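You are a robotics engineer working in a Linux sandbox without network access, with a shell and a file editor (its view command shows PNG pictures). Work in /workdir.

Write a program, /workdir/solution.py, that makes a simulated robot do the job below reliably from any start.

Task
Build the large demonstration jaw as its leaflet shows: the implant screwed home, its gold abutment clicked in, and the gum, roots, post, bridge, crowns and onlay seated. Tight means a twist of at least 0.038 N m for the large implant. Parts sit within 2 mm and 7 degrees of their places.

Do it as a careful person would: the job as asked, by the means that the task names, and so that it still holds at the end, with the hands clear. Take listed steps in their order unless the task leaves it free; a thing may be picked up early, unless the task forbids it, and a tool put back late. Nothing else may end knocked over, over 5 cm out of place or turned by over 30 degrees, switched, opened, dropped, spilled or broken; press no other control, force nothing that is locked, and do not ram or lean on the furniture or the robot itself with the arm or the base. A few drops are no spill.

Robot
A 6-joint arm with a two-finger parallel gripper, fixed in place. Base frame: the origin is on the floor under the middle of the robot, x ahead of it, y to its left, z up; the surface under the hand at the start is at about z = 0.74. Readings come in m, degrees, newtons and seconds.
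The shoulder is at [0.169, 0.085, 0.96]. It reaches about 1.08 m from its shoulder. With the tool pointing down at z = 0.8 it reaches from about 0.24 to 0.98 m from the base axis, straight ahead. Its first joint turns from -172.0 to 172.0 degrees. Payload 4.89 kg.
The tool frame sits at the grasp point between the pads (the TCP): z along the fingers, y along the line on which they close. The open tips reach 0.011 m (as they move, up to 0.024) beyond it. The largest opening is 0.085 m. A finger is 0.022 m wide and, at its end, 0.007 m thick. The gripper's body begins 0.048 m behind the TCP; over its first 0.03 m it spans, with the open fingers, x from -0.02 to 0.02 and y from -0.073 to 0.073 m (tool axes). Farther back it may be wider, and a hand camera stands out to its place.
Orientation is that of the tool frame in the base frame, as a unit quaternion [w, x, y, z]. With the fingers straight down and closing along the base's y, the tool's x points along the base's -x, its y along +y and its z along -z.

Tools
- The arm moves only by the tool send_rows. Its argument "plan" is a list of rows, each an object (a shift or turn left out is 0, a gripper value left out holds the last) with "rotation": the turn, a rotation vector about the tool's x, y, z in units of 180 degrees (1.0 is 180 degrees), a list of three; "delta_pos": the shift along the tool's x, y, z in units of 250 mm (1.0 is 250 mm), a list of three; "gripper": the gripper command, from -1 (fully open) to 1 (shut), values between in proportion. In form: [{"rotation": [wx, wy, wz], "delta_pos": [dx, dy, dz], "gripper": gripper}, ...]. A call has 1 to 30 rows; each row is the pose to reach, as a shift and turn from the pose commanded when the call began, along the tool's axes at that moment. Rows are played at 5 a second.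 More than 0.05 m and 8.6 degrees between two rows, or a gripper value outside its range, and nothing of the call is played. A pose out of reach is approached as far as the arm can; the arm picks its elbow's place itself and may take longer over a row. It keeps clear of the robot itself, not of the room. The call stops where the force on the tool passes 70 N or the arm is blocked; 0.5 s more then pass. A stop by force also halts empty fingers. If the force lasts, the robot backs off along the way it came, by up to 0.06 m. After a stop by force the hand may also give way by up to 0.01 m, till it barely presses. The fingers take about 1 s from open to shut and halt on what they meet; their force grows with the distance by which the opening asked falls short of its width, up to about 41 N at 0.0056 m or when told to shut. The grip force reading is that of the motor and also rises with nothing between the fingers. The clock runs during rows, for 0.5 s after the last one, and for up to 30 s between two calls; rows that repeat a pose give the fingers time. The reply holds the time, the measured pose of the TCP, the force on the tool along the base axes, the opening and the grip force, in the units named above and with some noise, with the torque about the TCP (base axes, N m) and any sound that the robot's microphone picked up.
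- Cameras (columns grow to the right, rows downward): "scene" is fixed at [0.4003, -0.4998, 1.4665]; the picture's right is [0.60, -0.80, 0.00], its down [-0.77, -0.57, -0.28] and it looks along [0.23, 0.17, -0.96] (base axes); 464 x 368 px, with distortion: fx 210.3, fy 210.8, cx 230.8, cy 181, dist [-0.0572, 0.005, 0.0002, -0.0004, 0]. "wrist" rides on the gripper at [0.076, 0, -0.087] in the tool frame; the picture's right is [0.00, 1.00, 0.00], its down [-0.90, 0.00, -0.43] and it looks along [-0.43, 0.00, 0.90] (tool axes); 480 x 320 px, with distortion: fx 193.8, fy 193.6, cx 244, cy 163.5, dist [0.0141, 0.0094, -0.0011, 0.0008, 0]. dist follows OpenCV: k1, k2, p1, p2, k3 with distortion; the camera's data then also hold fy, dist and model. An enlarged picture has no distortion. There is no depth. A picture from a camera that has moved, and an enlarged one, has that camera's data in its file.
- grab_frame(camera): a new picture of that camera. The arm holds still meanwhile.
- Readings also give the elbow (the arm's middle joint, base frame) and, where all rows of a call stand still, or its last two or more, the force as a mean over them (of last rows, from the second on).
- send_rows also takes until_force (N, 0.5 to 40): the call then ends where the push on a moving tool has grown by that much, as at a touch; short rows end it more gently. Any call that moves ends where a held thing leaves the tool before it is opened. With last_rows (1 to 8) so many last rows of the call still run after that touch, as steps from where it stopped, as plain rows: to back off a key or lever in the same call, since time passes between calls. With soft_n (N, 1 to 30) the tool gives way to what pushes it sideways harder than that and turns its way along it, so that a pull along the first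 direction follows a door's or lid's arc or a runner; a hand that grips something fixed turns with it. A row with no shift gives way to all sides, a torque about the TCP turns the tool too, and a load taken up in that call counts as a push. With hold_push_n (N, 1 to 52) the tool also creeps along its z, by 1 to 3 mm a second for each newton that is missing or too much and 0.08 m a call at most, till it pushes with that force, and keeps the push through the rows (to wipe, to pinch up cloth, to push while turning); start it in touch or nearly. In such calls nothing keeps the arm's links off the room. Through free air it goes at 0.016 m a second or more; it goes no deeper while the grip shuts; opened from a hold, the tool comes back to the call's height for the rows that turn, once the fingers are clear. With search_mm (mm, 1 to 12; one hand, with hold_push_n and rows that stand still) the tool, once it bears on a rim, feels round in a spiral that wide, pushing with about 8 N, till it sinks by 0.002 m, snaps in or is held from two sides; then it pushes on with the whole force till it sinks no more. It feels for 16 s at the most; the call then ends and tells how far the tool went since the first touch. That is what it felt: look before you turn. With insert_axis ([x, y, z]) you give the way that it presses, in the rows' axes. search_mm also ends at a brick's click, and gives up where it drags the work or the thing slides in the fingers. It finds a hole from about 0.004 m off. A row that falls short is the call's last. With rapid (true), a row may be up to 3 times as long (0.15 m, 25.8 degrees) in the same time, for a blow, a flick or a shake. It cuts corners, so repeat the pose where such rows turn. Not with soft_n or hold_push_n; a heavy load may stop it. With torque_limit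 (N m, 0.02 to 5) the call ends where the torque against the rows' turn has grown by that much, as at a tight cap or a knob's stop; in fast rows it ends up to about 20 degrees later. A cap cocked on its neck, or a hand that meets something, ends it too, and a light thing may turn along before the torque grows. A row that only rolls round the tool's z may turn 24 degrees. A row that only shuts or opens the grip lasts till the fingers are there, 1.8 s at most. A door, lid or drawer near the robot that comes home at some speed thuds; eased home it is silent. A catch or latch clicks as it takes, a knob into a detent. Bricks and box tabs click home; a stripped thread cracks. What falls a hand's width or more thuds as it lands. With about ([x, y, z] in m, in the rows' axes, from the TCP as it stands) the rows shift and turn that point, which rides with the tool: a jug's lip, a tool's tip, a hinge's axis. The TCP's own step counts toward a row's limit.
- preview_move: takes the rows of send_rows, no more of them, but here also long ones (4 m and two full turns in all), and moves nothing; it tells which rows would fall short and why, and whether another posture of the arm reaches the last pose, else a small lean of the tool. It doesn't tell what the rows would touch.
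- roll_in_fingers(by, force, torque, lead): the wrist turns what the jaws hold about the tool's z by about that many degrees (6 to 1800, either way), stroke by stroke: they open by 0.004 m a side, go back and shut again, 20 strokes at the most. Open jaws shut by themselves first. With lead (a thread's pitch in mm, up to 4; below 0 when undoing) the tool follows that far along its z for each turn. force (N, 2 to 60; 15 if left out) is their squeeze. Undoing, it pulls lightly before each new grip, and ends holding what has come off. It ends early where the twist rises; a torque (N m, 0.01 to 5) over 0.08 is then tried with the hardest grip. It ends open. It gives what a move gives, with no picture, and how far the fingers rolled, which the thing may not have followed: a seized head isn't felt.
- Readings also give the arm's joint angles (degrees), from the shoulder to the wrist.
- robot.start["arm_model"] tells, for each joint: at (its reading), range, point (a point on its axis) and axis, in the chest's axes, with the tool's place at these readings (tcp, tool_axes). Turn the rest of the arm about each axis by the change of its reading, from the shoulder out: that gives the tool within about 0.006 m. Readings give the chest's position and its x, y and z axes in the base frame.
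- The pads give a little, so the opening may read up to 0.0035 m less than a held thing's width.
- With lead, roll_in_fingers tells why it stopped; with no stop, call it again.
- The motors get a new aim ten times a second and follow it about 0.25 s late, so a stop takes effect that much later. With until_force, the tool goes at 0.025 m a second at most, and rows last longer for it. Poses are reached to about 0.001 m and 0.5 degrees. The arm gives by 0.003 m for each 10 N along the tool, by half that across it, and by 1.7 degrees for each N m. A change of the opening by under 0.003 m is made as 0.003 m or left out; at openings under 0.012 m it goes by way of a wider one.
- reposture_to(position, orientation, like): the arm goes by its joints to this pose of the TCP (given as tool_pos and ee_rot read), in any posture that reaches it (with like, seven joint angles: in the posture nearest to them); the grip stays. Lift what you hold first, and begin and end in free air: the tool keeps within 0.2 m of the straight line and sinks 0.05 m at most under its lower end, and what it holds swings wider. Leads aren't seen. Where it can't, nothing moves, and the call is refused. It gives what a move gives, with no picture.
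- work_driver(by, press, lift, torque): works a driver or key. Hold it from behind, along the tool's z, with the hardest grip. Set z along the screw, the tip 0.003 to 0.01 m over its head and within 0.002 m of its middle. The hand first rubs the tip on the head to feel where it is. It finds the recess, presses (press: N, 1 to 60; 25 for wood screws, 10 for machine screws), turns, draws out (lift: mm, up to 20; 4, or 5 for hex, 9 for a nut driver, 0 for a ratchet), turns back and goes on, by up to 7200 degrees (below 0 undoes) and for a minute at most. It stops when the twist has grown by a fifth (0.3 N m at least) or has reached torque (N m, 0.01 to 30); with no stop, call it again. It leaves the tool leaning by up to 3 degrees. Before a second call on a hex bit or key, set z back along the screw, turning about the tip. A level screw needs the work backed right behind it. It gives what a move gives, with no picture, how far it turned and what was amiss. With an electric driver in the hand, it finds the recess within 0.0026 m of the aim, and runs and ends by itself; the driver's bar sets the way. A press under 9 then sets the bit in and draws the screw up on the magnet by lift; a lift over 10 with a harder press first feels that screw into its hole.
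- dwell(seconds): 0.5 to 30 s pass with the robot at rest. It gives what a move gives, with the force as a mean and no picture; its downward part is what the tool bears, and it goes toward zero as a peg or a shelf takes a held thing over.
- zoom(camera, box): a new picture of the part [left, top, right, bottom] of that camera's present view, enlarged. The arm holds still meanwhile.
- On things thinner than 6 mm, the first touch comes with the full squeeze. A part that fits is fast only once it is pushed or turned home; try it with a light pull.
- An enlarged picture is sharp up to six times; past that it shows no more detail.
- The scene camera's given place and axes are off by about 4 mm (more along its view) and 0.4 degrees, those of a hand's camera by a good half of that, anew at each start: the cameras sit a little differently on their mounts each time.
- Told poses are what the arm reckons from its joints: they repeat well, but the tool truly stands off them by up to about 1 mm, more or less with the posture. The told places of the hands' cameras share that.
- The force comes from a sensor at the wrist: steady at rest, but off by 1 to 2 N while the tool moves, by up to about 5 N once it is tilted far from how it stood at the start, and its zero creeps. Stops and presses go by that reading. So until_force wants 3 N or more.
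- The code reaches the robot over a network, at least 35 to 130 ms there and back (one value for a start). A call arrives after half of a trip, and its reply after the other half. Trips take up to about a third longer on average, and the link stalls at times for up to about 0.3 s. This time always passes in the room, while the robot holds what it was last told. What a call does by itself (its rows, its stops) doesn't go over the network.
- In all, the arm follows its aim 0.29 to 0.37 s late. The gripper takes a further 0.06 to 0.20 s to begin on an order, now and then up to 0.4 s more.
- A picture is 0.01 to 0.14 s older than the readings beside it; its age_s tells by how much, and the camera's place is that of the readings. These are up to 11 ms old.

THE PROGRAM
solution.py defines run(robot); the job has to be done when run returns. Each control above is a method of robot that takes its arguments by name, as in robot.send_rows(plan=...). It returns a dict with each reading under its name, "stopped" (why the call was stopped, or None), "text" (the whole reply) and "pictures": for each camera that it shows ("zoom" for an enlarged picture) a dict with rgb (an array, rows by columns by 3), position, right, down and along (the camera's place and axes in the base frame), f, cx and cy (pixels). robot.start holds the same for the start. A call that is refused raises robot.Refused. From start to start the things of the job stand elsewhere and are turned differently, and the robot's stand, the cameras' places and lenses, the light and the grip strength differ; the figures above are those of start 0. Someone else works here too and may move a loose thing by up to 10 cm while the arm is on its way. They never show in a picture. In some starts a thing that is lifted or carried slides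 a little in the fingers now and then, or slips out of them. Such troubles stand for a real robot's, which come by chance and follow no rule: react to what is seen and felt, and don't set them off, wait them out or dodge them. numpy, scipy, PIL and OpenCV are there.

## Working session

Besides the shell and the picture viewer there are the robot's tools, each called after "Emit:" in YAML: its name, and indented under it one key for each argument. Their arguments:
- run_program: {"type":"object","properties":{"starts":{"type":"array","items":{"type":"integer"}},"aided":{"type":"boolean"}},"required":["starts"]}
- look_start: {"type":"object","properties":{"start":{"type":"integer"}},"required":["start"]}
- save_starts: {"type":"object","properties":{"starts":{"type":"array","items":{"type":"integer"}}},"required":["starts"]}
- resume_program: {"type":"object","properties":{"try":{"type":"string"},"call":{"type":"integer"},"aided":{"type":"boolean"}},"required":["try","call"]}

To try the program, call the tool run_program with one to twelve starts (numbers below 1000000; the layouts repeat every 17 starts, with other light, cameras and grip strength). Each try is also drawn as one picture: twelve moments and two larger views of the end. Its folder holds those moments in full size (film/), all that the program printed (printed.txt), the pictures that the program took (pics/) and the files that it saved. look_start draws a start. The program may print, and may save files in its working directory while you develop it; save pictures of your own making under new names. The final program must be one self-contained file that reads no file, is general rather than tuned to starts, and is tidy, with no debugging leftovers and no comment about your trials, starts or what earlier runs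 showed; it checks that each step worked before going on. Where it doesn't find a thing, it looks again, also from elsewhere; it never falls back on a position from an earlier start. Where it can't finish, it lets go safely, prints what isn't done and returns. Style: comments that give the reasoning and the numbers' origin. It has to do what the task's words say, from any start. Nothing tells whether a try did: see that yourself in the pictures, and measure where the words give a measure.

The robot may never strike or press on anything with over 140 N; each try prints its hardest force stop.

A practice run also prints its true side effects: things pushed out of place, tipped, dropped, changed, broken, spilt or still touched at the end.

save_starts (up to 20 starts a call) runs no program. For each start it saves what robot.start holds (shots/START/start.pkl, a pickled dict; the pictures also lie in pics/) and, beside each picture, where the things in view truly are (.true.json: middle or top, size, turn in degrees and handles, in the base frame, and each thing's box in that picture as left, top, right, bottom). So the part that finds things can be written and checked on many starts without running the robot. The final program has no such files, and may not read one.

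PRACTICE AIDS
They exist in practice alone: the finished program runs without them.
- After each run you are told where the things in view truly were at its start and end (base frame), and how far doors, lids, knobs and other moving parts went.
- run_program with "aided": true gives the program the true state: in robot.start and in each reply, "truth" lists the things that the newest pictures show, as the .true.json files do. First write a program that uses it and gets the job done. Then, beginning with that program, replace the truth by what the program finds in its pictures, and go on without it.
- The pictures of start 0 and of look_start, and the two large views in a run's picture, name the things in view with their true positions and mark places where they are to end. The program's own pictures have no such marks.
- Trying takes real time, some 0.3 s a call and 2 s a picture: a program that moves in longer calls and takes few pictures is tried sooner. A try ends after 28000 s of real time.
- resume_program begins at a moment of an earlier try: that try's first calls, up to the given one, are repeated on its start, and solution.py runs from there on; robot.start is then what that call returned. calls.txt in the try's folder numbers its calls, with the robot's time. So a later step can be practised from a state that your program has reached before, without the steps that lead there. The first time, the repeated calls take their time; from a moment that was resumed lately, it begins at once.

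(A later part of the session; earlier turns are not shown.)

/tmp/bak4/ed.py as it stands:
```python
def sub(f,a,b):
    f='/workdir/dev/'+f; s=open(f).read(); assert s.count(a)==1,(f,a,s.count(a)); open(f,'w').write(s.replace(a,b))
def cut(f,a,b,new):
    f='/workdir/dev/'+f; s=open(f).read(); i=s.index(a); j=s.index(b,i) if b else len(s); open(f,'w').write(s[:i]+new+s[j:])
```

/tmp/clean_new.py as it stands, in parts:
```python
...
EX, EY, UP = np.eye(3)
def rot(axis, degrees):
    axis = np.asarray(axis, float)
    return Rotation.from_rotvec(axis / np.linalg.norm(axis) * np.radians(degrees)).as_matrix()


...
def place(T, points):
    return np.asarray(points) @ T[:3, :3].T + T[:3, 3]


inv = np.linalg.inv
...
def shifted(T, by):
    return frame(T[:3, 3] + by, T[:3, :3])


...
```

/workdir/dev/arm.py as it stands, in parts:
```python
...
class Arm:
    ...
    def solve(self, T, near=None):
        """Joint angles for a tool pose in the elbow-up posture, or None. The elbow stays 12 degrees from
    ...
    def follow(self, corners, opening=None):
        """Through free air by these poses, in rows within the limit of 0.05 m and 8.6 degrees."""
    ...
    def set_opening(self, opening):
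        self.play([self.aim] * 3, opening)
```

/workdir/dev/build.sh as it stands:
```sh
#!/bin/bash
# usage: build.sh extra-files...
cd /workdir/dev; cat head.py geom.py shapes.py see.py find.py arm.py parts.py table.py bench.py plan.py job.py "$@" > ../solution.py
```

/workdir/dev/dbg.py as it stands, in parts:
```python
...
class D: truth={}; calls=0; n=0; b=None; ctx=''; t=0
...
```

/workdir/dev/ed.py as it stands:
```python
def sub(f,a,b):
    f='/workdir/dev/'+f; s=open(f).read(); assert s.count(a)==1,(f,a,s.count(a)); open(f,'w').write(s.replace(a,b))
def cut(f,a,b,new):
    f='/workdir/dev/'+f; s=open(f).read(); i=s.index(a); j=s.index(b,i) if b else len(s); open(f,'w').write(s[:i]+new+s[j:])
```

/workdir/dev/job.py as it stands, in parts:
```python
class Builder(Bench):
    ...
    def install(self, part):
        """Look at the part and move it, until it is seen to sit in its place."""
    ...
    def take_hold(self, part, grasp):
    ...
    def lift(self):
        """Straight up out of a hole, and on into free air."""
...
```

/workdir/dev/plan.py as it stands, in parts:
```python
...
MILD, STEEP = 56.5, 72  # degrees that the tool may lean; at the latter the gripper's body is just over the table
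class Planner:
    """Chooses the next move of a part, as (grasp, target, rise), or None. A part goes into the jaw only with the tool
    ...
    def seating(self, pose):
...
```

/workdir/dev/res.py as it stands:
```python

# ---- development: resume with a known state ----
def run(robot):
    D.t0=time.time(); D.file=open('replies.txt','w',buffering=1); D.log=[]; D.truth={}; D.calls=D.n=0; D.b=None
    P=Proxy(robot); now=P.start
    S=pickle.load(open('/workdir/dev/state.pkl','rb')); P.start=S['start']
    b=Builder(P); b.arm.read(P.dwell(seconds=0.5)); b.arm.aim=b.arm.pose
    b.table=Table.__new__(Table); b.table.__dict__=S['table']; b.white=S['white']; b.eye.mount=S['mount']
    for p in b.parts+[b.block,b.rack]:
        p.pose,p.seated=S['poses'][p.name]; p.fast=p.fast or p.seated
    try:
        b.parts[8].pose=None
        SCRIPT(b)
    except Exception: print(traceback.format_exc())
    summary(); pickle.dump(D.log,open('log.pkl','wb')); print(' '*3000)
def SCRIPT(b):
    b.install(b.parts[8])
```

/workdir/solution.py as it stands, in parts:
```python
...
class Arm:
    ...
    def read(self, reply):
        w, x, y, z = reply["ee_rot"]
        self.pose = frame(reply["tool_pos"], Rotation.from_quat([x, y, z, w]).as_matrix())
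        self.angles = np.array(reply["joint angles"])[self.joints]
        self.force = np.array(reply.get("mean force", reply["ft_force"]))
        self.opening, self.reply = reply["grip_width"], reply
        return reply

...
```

```bash
cd /workdir/dev; cat > res2.py <<'E'

def SCRIPT(b):
    p=b.parts[8]; b.install(p); rng=np.random.default_rng(5)
    for k in range(7):
        p.seated=False
        g=Planner(b,p,0,MILD).seating(p.pose)[0]
        b.take_hold(p,g); b.lift()
        T=b.arm.aim.copy(); T[:3,3]=place(b.block.pose,[rng.uniform(-.1,.02),rng.uniform(.06,.11),.125])
        T[:3,:3]=rot(UP,rng.uniform(-30,30))@rot(T[:3,0],rng.choice([-1,1])*rng.uniform(20,40))@T[:3,:3]
        if b.arm.solve(T) is None: T[:3,:3]=b.arm.aim[:3,:3]
        b.arm.follow([shifted(b.arm.aim,UP*.04),shifted(T,UP*.04),T]); b.arm.set_opening(.05); b.held=None; p.pose=None; p.brought=False
        b.arm.follow([shifted(T,UP*.05)])
        t=D.truth['large bridge']; print('## dropped',k,place(inv(b.block.pose),t['centre'])*1000,t['tilt'])
        b.install(p)
E
./build.sh dbg.py res.py res2.py; sed -n 60,125p parts.py
```

```text
            z = pose[:3, 2]
            y = unit(np.cross(z, other[:3, 0]))
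            return frame(pose[:3, 3], np.c_[np.cross(y, z), y, z]) if y.any() else pose
        return min(self.twins_of(pose), key=lambda T: angle_of(inv(T) @ other))

    def twins_of(self, pose, least=1):
        count = max(self.twins, least)
        return [pose @ frame(R=rot(UP, 360 * k / count)) for k in range(count)]

    @property
    def least(self):
        """The share of its outline that has to match from near by. Where the part is, over 0.5 does as a rule, and
        elsewhere under 0.4. Dark metal in a grainy picture may give only 0.35, so each search in vain asks less."""
        return max(0.3, 0.42 - 0.05 * self.misses)

    def lose(self, score=0.0):
        """It isn't here. If a survey took something else for it, the next is not to do so again, as long as this
        score is too little."""
        if self.guessed:
            self.not_at.append((self.middle, score))
        self.pose, self.misses = None, self.misses + 1

    def off(self, pose):
        """How far the part is from this pose: the shift of its middle along the pose's axes, and the angle."""
        step = inv(pose) @ self.like(self.pose, pose)
        return place(step, self.shape.middle) - self.shape.middle, angle_of(step)

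    def near(self, pose):
        """Whether it stands in or on this seat or slot, though perhaps not home or the wrong way round."""
        shift = self.off(pose)[0]
        return np.hypot(*shift[:2]) < 0.004 and shift[2] < 0.01 and self.pose[2, 2] > 0.98


ROUND = 24


def kit():
    """The parts in the order of the leaflet. The abutment's peg is short, so it is stood up in the implant's wide
    hole, where its flange rights it."""
    return [Part("implant", IMPLANT, STEEL, (-45.9, 24), (36, 5), ROUND, catch=5.6, home=(-23.5, 7.9), drop=14),
            Part("gum", GUM, PINK, (0, 52), (4.5, 3.3)),
            Part("canine root", CANINE, DENTINE, (-70, 21), (41, 5), 2, home=(-70.5, 5), drop=16),
            Part("premolar root", PREMOLAR, DENTINE, (-22.1, 21), (42, 5), 2, home=(117.5, 5), drop=16),
            Part("molar root", MOLAR, DENTINE, (35.5, 21), (42, 5), 2, home=(-164.5, 5), drop=16),
            Part("drilled molar", DRILLED, TOOTH, (68.9, 21), (55, 6), home=(23.5, 5), drop=16),
            Part("post", POST, STEEL, (-70, 54), (19, 4), 2, home=(-117.5, 23), drop=9),
            Part("abutment", ABUTMENT, GOLD, (-45.9, 59.9), (15, 4), ROUND, catch=5.5, home=(70.5, 28.4),
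                 slot=(-23.5, 27.6), drop=4, slant=28),
            Part("bridge", BRIDGE, IVORY, (9.2, 67), (12, 8)),
            Part("pointed crown", POINTED, IVORY, (-70, 67.4), (7, 4.5)),
            Part("implant crown", IMPLANT_CROWN, IVORY, (-45.9, 67.4), (12, 8)),
            Part("onlay", ONLAY, GOLD, (68.9, 73), (12, 2.8), home=(164.5, 28.4))]


def hand_boxes(grip, opening):
    """Boxes (x from, to, y from, to, z from, to; m) that hold one half of the hand while it closes from this
    opening to that grip: pad, its backing, knuckle, body, base, wrist and camera."""
    inner, outer, tip = grip / 2 / MM, opening / 2 / MM, tip_reach(grip) / MM
    return MM * np.array([[-11, 11, inner, outer + 7.5, tip - 38, tip],
                          [-8, 8, inner + 2, outer + 14, tip - 40, tip - 6],
                          [-20, 20, inner + 2, outer + 31, tip - 62, tip - 36],
                          [-20, 20, 0, max(66, outer + 31), -100, -48],
                          [-42, 42, 0, 45, -250, -70],
                          [35, 102, 0, 26, -125, -70]])
```

Emit:
resume_program:
  try: "045_start106"
  call: 541
  aided: true

```text
start 106: the program ran to its end; ended at 3085 s after 990 calls; force stops 0; side effects: none; picture: runs/055_start106/film.png
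truly, at the start (base frame, m): demonstration jaw block middle [0.597, -0.449, 0.769], turned -92.0 degrees; gum strip middle [0.685, -0.475, 0.745], turned -90.0 degrees; hollow canine root middle [0.416, -0.665, 0.763], turned 166.0 degrees; premolar root middle [0.516, -0.501, 0.769], turned -154.0 degrees; molar root middle [0.478, -0.249, 0.769], turned -123.0 degrees; drilled molar middle [0.705, -0.293, 0.769], turned 179.0 degrees; core post middle [0.47, -0.358, 0.776], turned -90.0 degrees; molar onlay middle [0.47, -0.639, 0.779], turned -90.0 degrees; large bridge middle [0.58, -0.273, 0.753], turned 177.0 degrees; large pointed crown middle [0.748, -0.498, 0.756], turned 60.0 degrees; large implant crown middle [0.403, -0.564, 0.753], turned -81.0 degrees; large implant middle [0.551, -0.201, 0.747], turned 115.0 degrees; implant abutment middle [0.47, -0.546, 0.779], turned -90.0 degrees; address label middle [0.672, -0.145, 0.815], turned -90.0 degrees; blue mailer right wall top middle [0.53, -0.055, 0.741], turned to 0.0 degrees (shut 90.0, open 0.0); blue mailer right inner wall middle [0.53, -0.087, 0.741], turned to 0.0 degrees (shut 90.0, open 0.0)
truly, at the end (base frame, m): demonstration jaw block middle [0.594, -0.449, 0.769], turned -90.0 degrees; gum strip middle [0.594, -0.449, 0.797], turned -90.0 degrees; hollow canine root middle [0.594, -0.379, 0.784], turned -90.0 degrees; premolar root middle [0.594, -0.427, 0.79], turned -90.0 degrees; drilled molar middle [0.594, -0.518, 0.79], turned -91.0 degrees; core post middle [0.593, -0.379, 0.807], turned -90.0 degrees; molar onlay middle [0.47, -0.639, 0.779], turned -90.0 degrees; large bridge middle [0.594, -0.459, 0.82], turned -89.0 degrees; large pointed crown middle [0.766, -0.507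, 0.756], turned 49.0 degrees; large implant crown middle [0.403, -0.564, 0.753], turned -81.0 degrees; large implant middle [0.594, -0.403, 0.786], turned 92.0 degrees; implant abutment middle [0.594, -0.403, 0.81], turned -90.0 degrees; root rack middle [0.47, -0.475, 0.758], turned -90.0 degrees; demonstration jaw leaflet middle [0.907, -0.421, 0.873], turned -95.0 degrees; label feeder middle [0.706, -0.145, 0.777], turned -90.0 degrees; blue mailer right inner wall middle [0.526, -0.091, 0.742], turned to 0.1 degrees (shut 90.0, open 0.0)
truly, parts that move: blue mailer right wall top turns from 90 (shut) to 0 (open) degrees: 0 at the start, -0.1 to 0 on the way, -0.1 at the end; blue mailer right inner wall turns from 90 (shut) to 0 (open) degrees: 0 at the start, 0 to 0.1 on the way, 0.1 at the end; blue mailer right outer wall turns from 90 (shut) to 0 (open) degrees: -0 at the start, -0 to -0 on the way, -0 at the end; blue mailer right back ear turns from 90 (shut) to 0 (open) degrees: 0 at the start, 0 to 0 on the way, 0 at the end; blue mailer right front ear turns from 90 (shut) to 0 (open) degrees: 0 at the start, 0 to 0 on the way, 0 at the end; blue mailer front wall turns from 90 (shut) to 0 (open) degrees: 0 at the start, 0 to 0 on the way, 0 at the end; blue mailer right lid wing turns from 90 (shut) to 0 (open) degrees: 0 at the start, 0 to 0 on the way, 0 at the end; blue mailer back wall turns from 90 (shut) to 0 (open) degrees: -0 at the start, -0 to -0 on the way, -0 at the end
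```

```bash
cd /workdir; d=$(ls -d runs/*_start106 | tail -1); echo $d; cut -c1-170 $d/printed.txt | grep -v '^\s*$' | grep -v -e "glance" -e "sight" -e "^END" | tail -n +12 | head -130
```

```text
runs/055_start106
== bridge True call 88 t 1151 real 118
  hold 30.9 of 31.2 lean 0 call 93
## dropped 0 [-62.3  81.4  11.5] 176
survey 135 #2 mount [ 1.6  2.5 -0.5] level 740.50 []
 inspect bridge ['48/49', '29/28', '50/50', '28/30', '58/60', '25/26'] [-61.8  84.   13.5] err [ 1.1 -0.   2. ] yaw 0 tilt 176/177 call 141
  plan bridge (array([ -0.9, 155.7,  33.4]), '57') 66s
  hold 25.5 of 25.9 lean 49 call 147
  in hand ['50/49/53'] [-0.5  0.6 -0.1] [0.1 0.  0.3] err [-1.7 -0.9 -0. ] yaw -0 tilt 57/57
  lower True [-1.2 -0.3  0.9] short 1.3 [-0.7  1.   1.5] call 153
   ## MOVED large pointed crown [18. -9.  0.] tilt 0 call 154
 inspect bridge ['19/19', '14/11', '63/65', '20/21', '36/35', '14/17'] [ 13.2 147.   12.9] err [-0.6  0.2  0.4] yaw 0 tilt 0/3 call 162
  plan bridge (array([ -6.1, 101.8,  -0. ]), '0') 0s
  hold 84.9 of 84.8 lean 3 call 168
  in hand ['54/54/69'] [-0.   1.1 -0.2] [-0.7  4.  -1.1] err [ 0.4 -1.1  0.7] yaw 0 tilt 3/4
  lower None [ 1.2  1.  76.8] short 0.0 [-0.3  1.1 -1.4] call 172
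bridge: it has turned too far in the fingers
  in hand ['57/57/56'] [-0.1  0.1  0. ] [ 0.   0.1 -0. ] err [ 0.7  1.5 -0. ] yaw -0 tilt 4/3
  lower True [ 0.1 -0.4  0.9] short 0.0 [-0.9  0.7  0.1] call 178
survey 218 #3 mount [ 1.6  2.5 -0.5] level 740.50 []
 inspect bridge ['70/70', '21/22'] [ 12.6 147.3  12.7] err [-0.5  0.5  0.2] yaw -1 tilt 0/3 call 224
  plan bridge (array([ -8.2, 113.8,  -0. ]), '0') 0s
  hold 84.9 of 84.8 lean 3 call 231
  in hand ['52/52/65'] [-0.6  1.1  0.4] [-0.8  2.7 -0.8] err [ 0.1 -1.4 -0.3] yaw 0 tilt 3/3
  lower True [0.  0.3 0.6] short 0.0 [-0.9  1.1 -0.1] call 237
 inspect bridge ['62/62', '24/24'] [ -9.2 113.8  12.4] err [ 0.   0.2 -0.1] yaw -1 tilt 0/1 call 247
  hold 30.9 of 31.2 lean 1 call 253
  in hand ['53/55/68'] [-0.4  1.3 -0.3] [0.1 1.4 0.1] err [ 2.  -0.3 -0.4] yaw -0 tilt 1/2
  lower True [0.3 0.  0.3] short 0.0 [-0.8  0.6  0.3] call 260
 inspect bridge ['69/69', '24/24'] seat [ 0.1 -0.2  0.3] 0.5 err [1.8 0.5 0.2] yaw -0 tilt 0/0 call 269
== bridge True call 269 t 1502 real 517
  hold 30.9 of 31.2 lean 0 call 274
## dropped 1 [-90.2 173.6  14.5] 100
survey 316 #4 mount [ 1.6  2.5 -0.5] level 740.50 []
 inspect bridge ['46/45', '32/32', '46/47', '33/33', '67/67', '32/33'] [-90.4 176.7  16.1] err [1.8 0.5 1.6] yaw 0 tilt 100/97 call 322
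  plan bridge (array([-73.4, 126.6,   3. ]), '14') 13s
  hold 81.9 of 84.4 lean 35 call 327
  in hand ['25/30/59'] [0.2 1.7 1.9] [ 2.2  2.  -2.2] err [-0.5 -2.   1.7] yaw -1 tilt 16/12
  lower True [-0.8  0.4  0.3] short 0.0 [-0.7  1.4  1.3] call 336
 inspect bridge ['64/75', '27/29'] [-76.6 129.7  12.5] err [-0.2 -1.3  0. ] yaw -0 tilt 0/2 call 344
  hold 30.9 of 31.2 lean 3 call 349
  in hand ['54/53/66'] [-0.5  1.1  0.2] [-1.4  1.  -1.2] err [-0.8  0.4 -0.8] yaw -1 tilt 5/2
  lower True [0.9 0.4 1.2] short 0.0 [-1.   1.3 -0.5] call 356
 inspect bridge ['70/70', '24/23'] seat [-0.7 -0.4  0.3] 0.1 err [-0.6 -0.4  0.2] yaw -0 tilt 0/0 call 365
== bridge True call 365 t 1698 real 722
  hold 30.9 of 31.2 lean 0 call 370
## dropped 2 [ -9.  191.4  11.5] 176
survey 412 #5 mount [ 1.6  2.5 -0.5] level 740.50 [('bridge', 'err [-19.1 -24.1  30.4] yaw -69 tilt 176/84')]
 inspect bridge ['16/19', '19/23', '34/34', '19/19', '33/34', '19/21'] LOST
bridge: the bridge is not where it was thought to be
survey 455 #6 mount [ 1.6  2.5 -0.5] level 740.50 [('bridge', 'err [ -4.4 -36.1   3.3] yaw 12 tilt 176/128')]
 inspect bridge ['16/16', '11/11', '34/34', '13/18', '33/31', '17/17'] LOST
bridge: the bridge is not where it was thought to be
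survey 498 #7 mount [ 1.6  2.5 -0.5] level 740.50 []
 inspect bridge ['41/40', '23/25', '60/60', '22/23', '60/60', '22/22'] [ -8.  191.2  13.9] err [0.6 1.5 2.4] yaw 1 tilt 176/175 call 504
  plan bridge (array([ 21.8, 104. ,  25.5]), '175') 85s
  hold 84.0 of 84.1 lean 30 call 509
  in hand ['48/52/63'] [-0.2  1.2  0.5] [-0.3  0.9 -0.4] err [ 2.1 -0.1  2.2] yaw 1 tilt 176/176
  lower True [-0.2 -0.2 -1. ] short 0.0 [-0.5  0.  -0.3] call 515
 inspect bridge ['60/59', '28/27', '60/59', '27/28', '60/60', '27/28'] [ 23.3 102.5  13.8] err [ 0.1 -1.1  2.3] yaw 0 tilt 176/176 call 524
  plan bridge (array([ 12.1, 109.2,  21.8]), '112') 65s
  hold 84.9 of 84.8 lean 21 call 529
  in hand ['54/56/67'] [-0.4  1.1 -0.1] [-0.4  0.4 -0.1] err [-0.3  2.   2.4] yaw 0 tilt 112/112
  lower True [ 0.2 -0.5 -0.1] short 0.0 [ 0.3  0.  -0.8] call 535
 inspect bridge ['34/60', '20/24', '58/63', '30/31', '64/64', '34/31'] [ 19.9 105.2  16.1] err [-0.2  1.4  1.6] yaw 1 tilt 100/98 call 544
  plan bridge (array([ 17.2, 106.1,   5.7]), '28') 16s
  hold 83.7 of 83.9 lean 21 call 549
  in hand ['48/47/62'] [-0.2  1.5  0.7] [ 0.6  1.1 -0.9] err [-0.1  2.   0.2] yaw -1 tilt 31/27
  lower True [0.1 0.5 1.5] short 0.0 [-0.1  0.3 -0.8] call 556
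 inspect bridge ['50/57', '25/29', '73/74', '26/25', '57/75', '26/27'] [ 20.9 104.9  12.8] err [0.4 1.3 0.3] yaw -0 tilt 0/0 call 565
  hold 30.9 of 31.2 lean 0 call 571
  in hand ['53/55/65'] [ 0.2  0.5 -0.2] [0.  0.5 0.6] err [0.7 0.4 0.4] yaw -0 tilt 0/1
  lower True [-0.1  0.3  0.8] short 0.0 [-0.9  0.6 -0.1] call 578
 inspect bridge ['70/71', '25/23'] seat [-0.3  0.2  0.9] 0.7 err [ 2.  -0.1  0.8] yaw -0 tilt 0/1 call 587
== bridge True call 587 t 2229 real 1724
  hold 30.9 of 31.2 lean 1 call 592
## dropped 3 [-48.1 169.6  14.5] 108
survey 634 #8 mount [ 1.6  2.5 -0.5] level 740.50 []
 inspect bridge ['40/43', '25/25', '57/59', '26/31', '54/59', '27/30'] [-48.5 172.1  15.5] err [1.  0.8 1. ] yaw -0 tilt 108/112 call 640
  plan bridge (array([ -8.3, 113.7,  21.5]), '112') 7s
  hold 84.0 of 83.8 lean 30 call 645
  in hand ['49/49/66'] [-0.   1.1 -0.5] [-0.5  4.2  0.1] err [-0.6  1.9  1.1] yaw 0 tilt 108/108
  lower True [ 0.2 -2.6 -0.3] short 0.0 [-0.3 -0.1 -0.8] call 653
 inspect bridge ['57/59', '28/30', '59/57', '31/32', '57/59', '30/29'] [  4.2 109.9  16.1] err [-0.8  0.9  1.6] yaw 0 tilt 108/110 call 662
  plan bridge (array([-59.8, 126.4,   5.8]), '28') 5s
  hold 84.3 of 84.6 lean 14 call 667
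  in hand ['43/44/63'] [0.3 1.2 0.5] [-1.1  1.8 -0.8] err [ 1.4 -1.4 -0.5] yaw -1 tilt 26/26
  lower True [0.1 0.  0.5] short 0.0 [-0.9  1.2  2.7] call 674
 inspect bridge ['48/51', '20/22', '69/69', '26/25', '57/69', '26/26'] [-62.1 125.2  13.1] err [0.1 1.3 0.6] yaw -0 tilt 0/1 call 683
  hold 30.9 of 31.2 lean 1 call 689
  in hand ['57/57/68'] [ 0.3  0.6 -0.1] [0.  0.7 0.9] err [1.1 0.7 0.5] yaw -0 tilt 1/1
  lower True [ 0.2 -0.6  0.8] short 0.0 [-0.9  0.7  0.5] call 696
 inspect bridge ['71/71', '26/23'] seat [-0.   0.2  0.8] 0.4 err [1.9 0.7 0.7] yaw -1 tilt 0/0 call 705
== bridge True call 705 t 2511 real 2131
  hold 30.9 of 31.2 lean 0 call 710
## dropped 4 [-47.4  91.7  12.5] 0
survey 752 #9 mount [ 1.6  2.5 -0.5] level 740.50 []
 inspect bridge ['75/75', '25/25'] [-47.7  94.4  13.3] err [1.5 0.9 0.8] yaw -0 tilt 0/0 call 758
  hold 30.9 of 31.2 lean 0 call 764
  in hand ['55/56/62'] [ 0.   0.5 -0.2] [0.  0.8 0.6] err [1.5 0.2 0.9] yaw -0 tilt 0/1
  lower True [-0.2 -0.2  1.2] short 0.0 [-1.   0.4  0.1] call 771
 inspect bridge ['70/71', '23/23'] seat [0.  0.4 0.3] 0.3 err [2.3 0.6 0.2] yaw -1 tilt 0/0 call 780
== bridge True call 780 t 2618 real 2222
  hold 30.9 of 31.2 lean 0 call 785
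## dropped 5 [-160.2  151.    14.5] 100
survey 827 #10 mount [ 1.6  2.5 -0.5] level 740.50 []
 inspect bridge ['46/59', '22/28', '49/49', '34/33', '65/66', '34/34'] [-160.9  153.5   16.1] err [1.5 1.  1.6] yaw 0 tilt 100/99 call 833
  plan bridge (array([  5.8, 121.8,  17.5]), '99') 12s
  hold 84.9 of 84.6 lean 0 call 838
  in hand ['45/45/57'] [-0.   0.5 -0.1] [-0.   0.6 -0.2] err [0.4 0.2 2. ] yaw 0 tilt 100/98
  lower True [-0.1  0.3 -0.9] short 0.0 [-0.8  1.7 -1.1] call 844
 inspect bridge ['66/68', '33/35', '68/67', '35/34', '66/66', '33/34'] [  1.4 111.4  16. ] err [1.8 0.6 1.5] yaw 0 tilt 100/100 call 853
  plan bridge (array([ -3.2, 111.4,   5.9]), '28') 10s
  hold 84.9 of 84.6 lean 28 call 858
  in hand ['44/44/64'] [-0.5  1.1  0.4] [-0.2  0.8  0. ] err [1.4 0.7 0.3] yaw 0 tilt 28/29
  lower True [-0.1 -0.  -0.3] short 0.0 [-1.1  1.4  1.9] call 864
 inspect bridge ['53/60', '24/23', '77/77', '25/29', '58/77', '26/27'] [ -0.4 110.3  13. ] err [ 0.6 -0.6  0.5] yaw -0 tilt 0/1 call 873
  hold 30.9 of 31.2 lean 1 call 879
  in hand ['54/56/68'] [-0.2  1.3  0.1] [-0.   0.8  0. ] err [ 1.9 -0.2  0.4] yaw -1 tilt 0/1
  lower True [0.3 0.2 0.4] short 0.0 [-0.8  1.3 -0.4] call 886
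 inspect bridge ['67/67', '26/25'] seat [-0.1 -0.2  0.9] 0.4 err [1.8 0.7 0.8] yaw -1 tilt 0/0 call 895
== bridge True call 895 t 2894 real 2491
  hold 30.9 of 31.2 lean 0 call 900
## dropped 6 [-37.6  57.4  17.5] 36
survey 942 #11 mount [ 1.6  2.5 -0.5] level 740.50 []
 inspect bridge ['44/47', '24/26', '49/61', '27/29', '61/60', '25/27'] [-37.2  60.3  17.8] err [1.5 0.1 0.3] yaw -0 tilt 36/33 call 948
  plan bridge (array([-33.4, 125.7,  -0. ]), '0') 0s
  hold 85.2 of 84.9 lean 12 call 953
  in hand ['46/46/54'] [0.4 0.5 0.1] [-0.2 -0.1  0.1] err [-0.3 -0.6 -0.2] yaw 1 tilt 1/0
  lower True [ 0.4 -0.   0.6] short 0.0 [-1.5  1.2 -0.5] call 959
 inspect bridge ['74/74', '27/30'] [-32.9 127.6  13.1] err [ 0.8 -1.   0.6] yaw -0 tilt 0/0 call 969
```

```bash
cd /workdir; d=$(ls -d runs/*_start106 | tail -1); grep -e "== bridge" -e Traceback $d/printed.txt | cut -c1-100; cd dev; ./build.sh; cd ..; wc -l solution.py; awk 'length>120' solution.py; python -m pyflakes solution.py 2>/dev/null; grep -n "pickle\|open(" solution.py; grep -n "fingers just pass" -B8 -A4 solution.py
```

```text
== bridge True call 88 t 1151 real 118
== bridge True call 269 t 1502 real 517
== bridge True call 365 t 1698 real 722
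== bridge True call 587 t 2229 real 1724
== bridge True call 705 t 2511 real 2131
== bridge True call 780 t 2618 real 2222
== bridge True call 895 t 2894 real 2491
== bridge True call 990 t 3085 real 2807
1943 solution.py
1495-    """The grasps with the fingertips here, centred on what lies between them: with room to spare, or with little."""
1496-    x, y, z = ((cloud - tips) @ R).T
1497-    gripped = y[(np.abs(x) < 0.011) & (z < 0)]
1498-    centre, width = (gripped.max() + gripped.min()) / 2, np.ptp(gripped)
1499-    # The fingers come straight down, so a leaning pad passes more of the part than it ends up on.
1500-    slid = x + R[2, 0] / R[2, 2] * (0.002 - z)
1501-    passed = 2 * np.abs(y[(np.minimum(x, slid) < 0.014) & (np.maximum(x, slid) > -0.014) & (z < 0.002)] - centre).max()
1502-    openings = [passed + spare for spare in (0.013, 0.007) if passed + spare < OPEN]
1503:    # The fingers just pass the bridge's length. Its rounded ends hold only within 1 mm of that; higher up, pads slide.
1504-    if OPEN - 0.0012 < width and passed < OPEN:
1505-        openings = [OPEN]
1506-    return [Grasp(inv(pose) @ frame(tips + R @ [0, centre, -tip_reach(width)], R), width, gap) for gap in openings]
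1507-
```

```bash
cd /workdir/dev; cat > /tmp/e.py <<'E'
exec(open('/workdir/dev/ed.py').read())
sub('plan.py',"""    # The fingers just pass the bridge's length. Its rounded ends hold only within 1 mm of that; higher up, pads slide.
""","""    # The open fingers just pass the bridge's length. The pads slide off its rounded ends if they take 1 mm less.
""")
E
python /tmp/e.py; ./build.sh; cd ..; awk 'length>120' solution.py; python -c "import solution"
```

```text
(no output)
```

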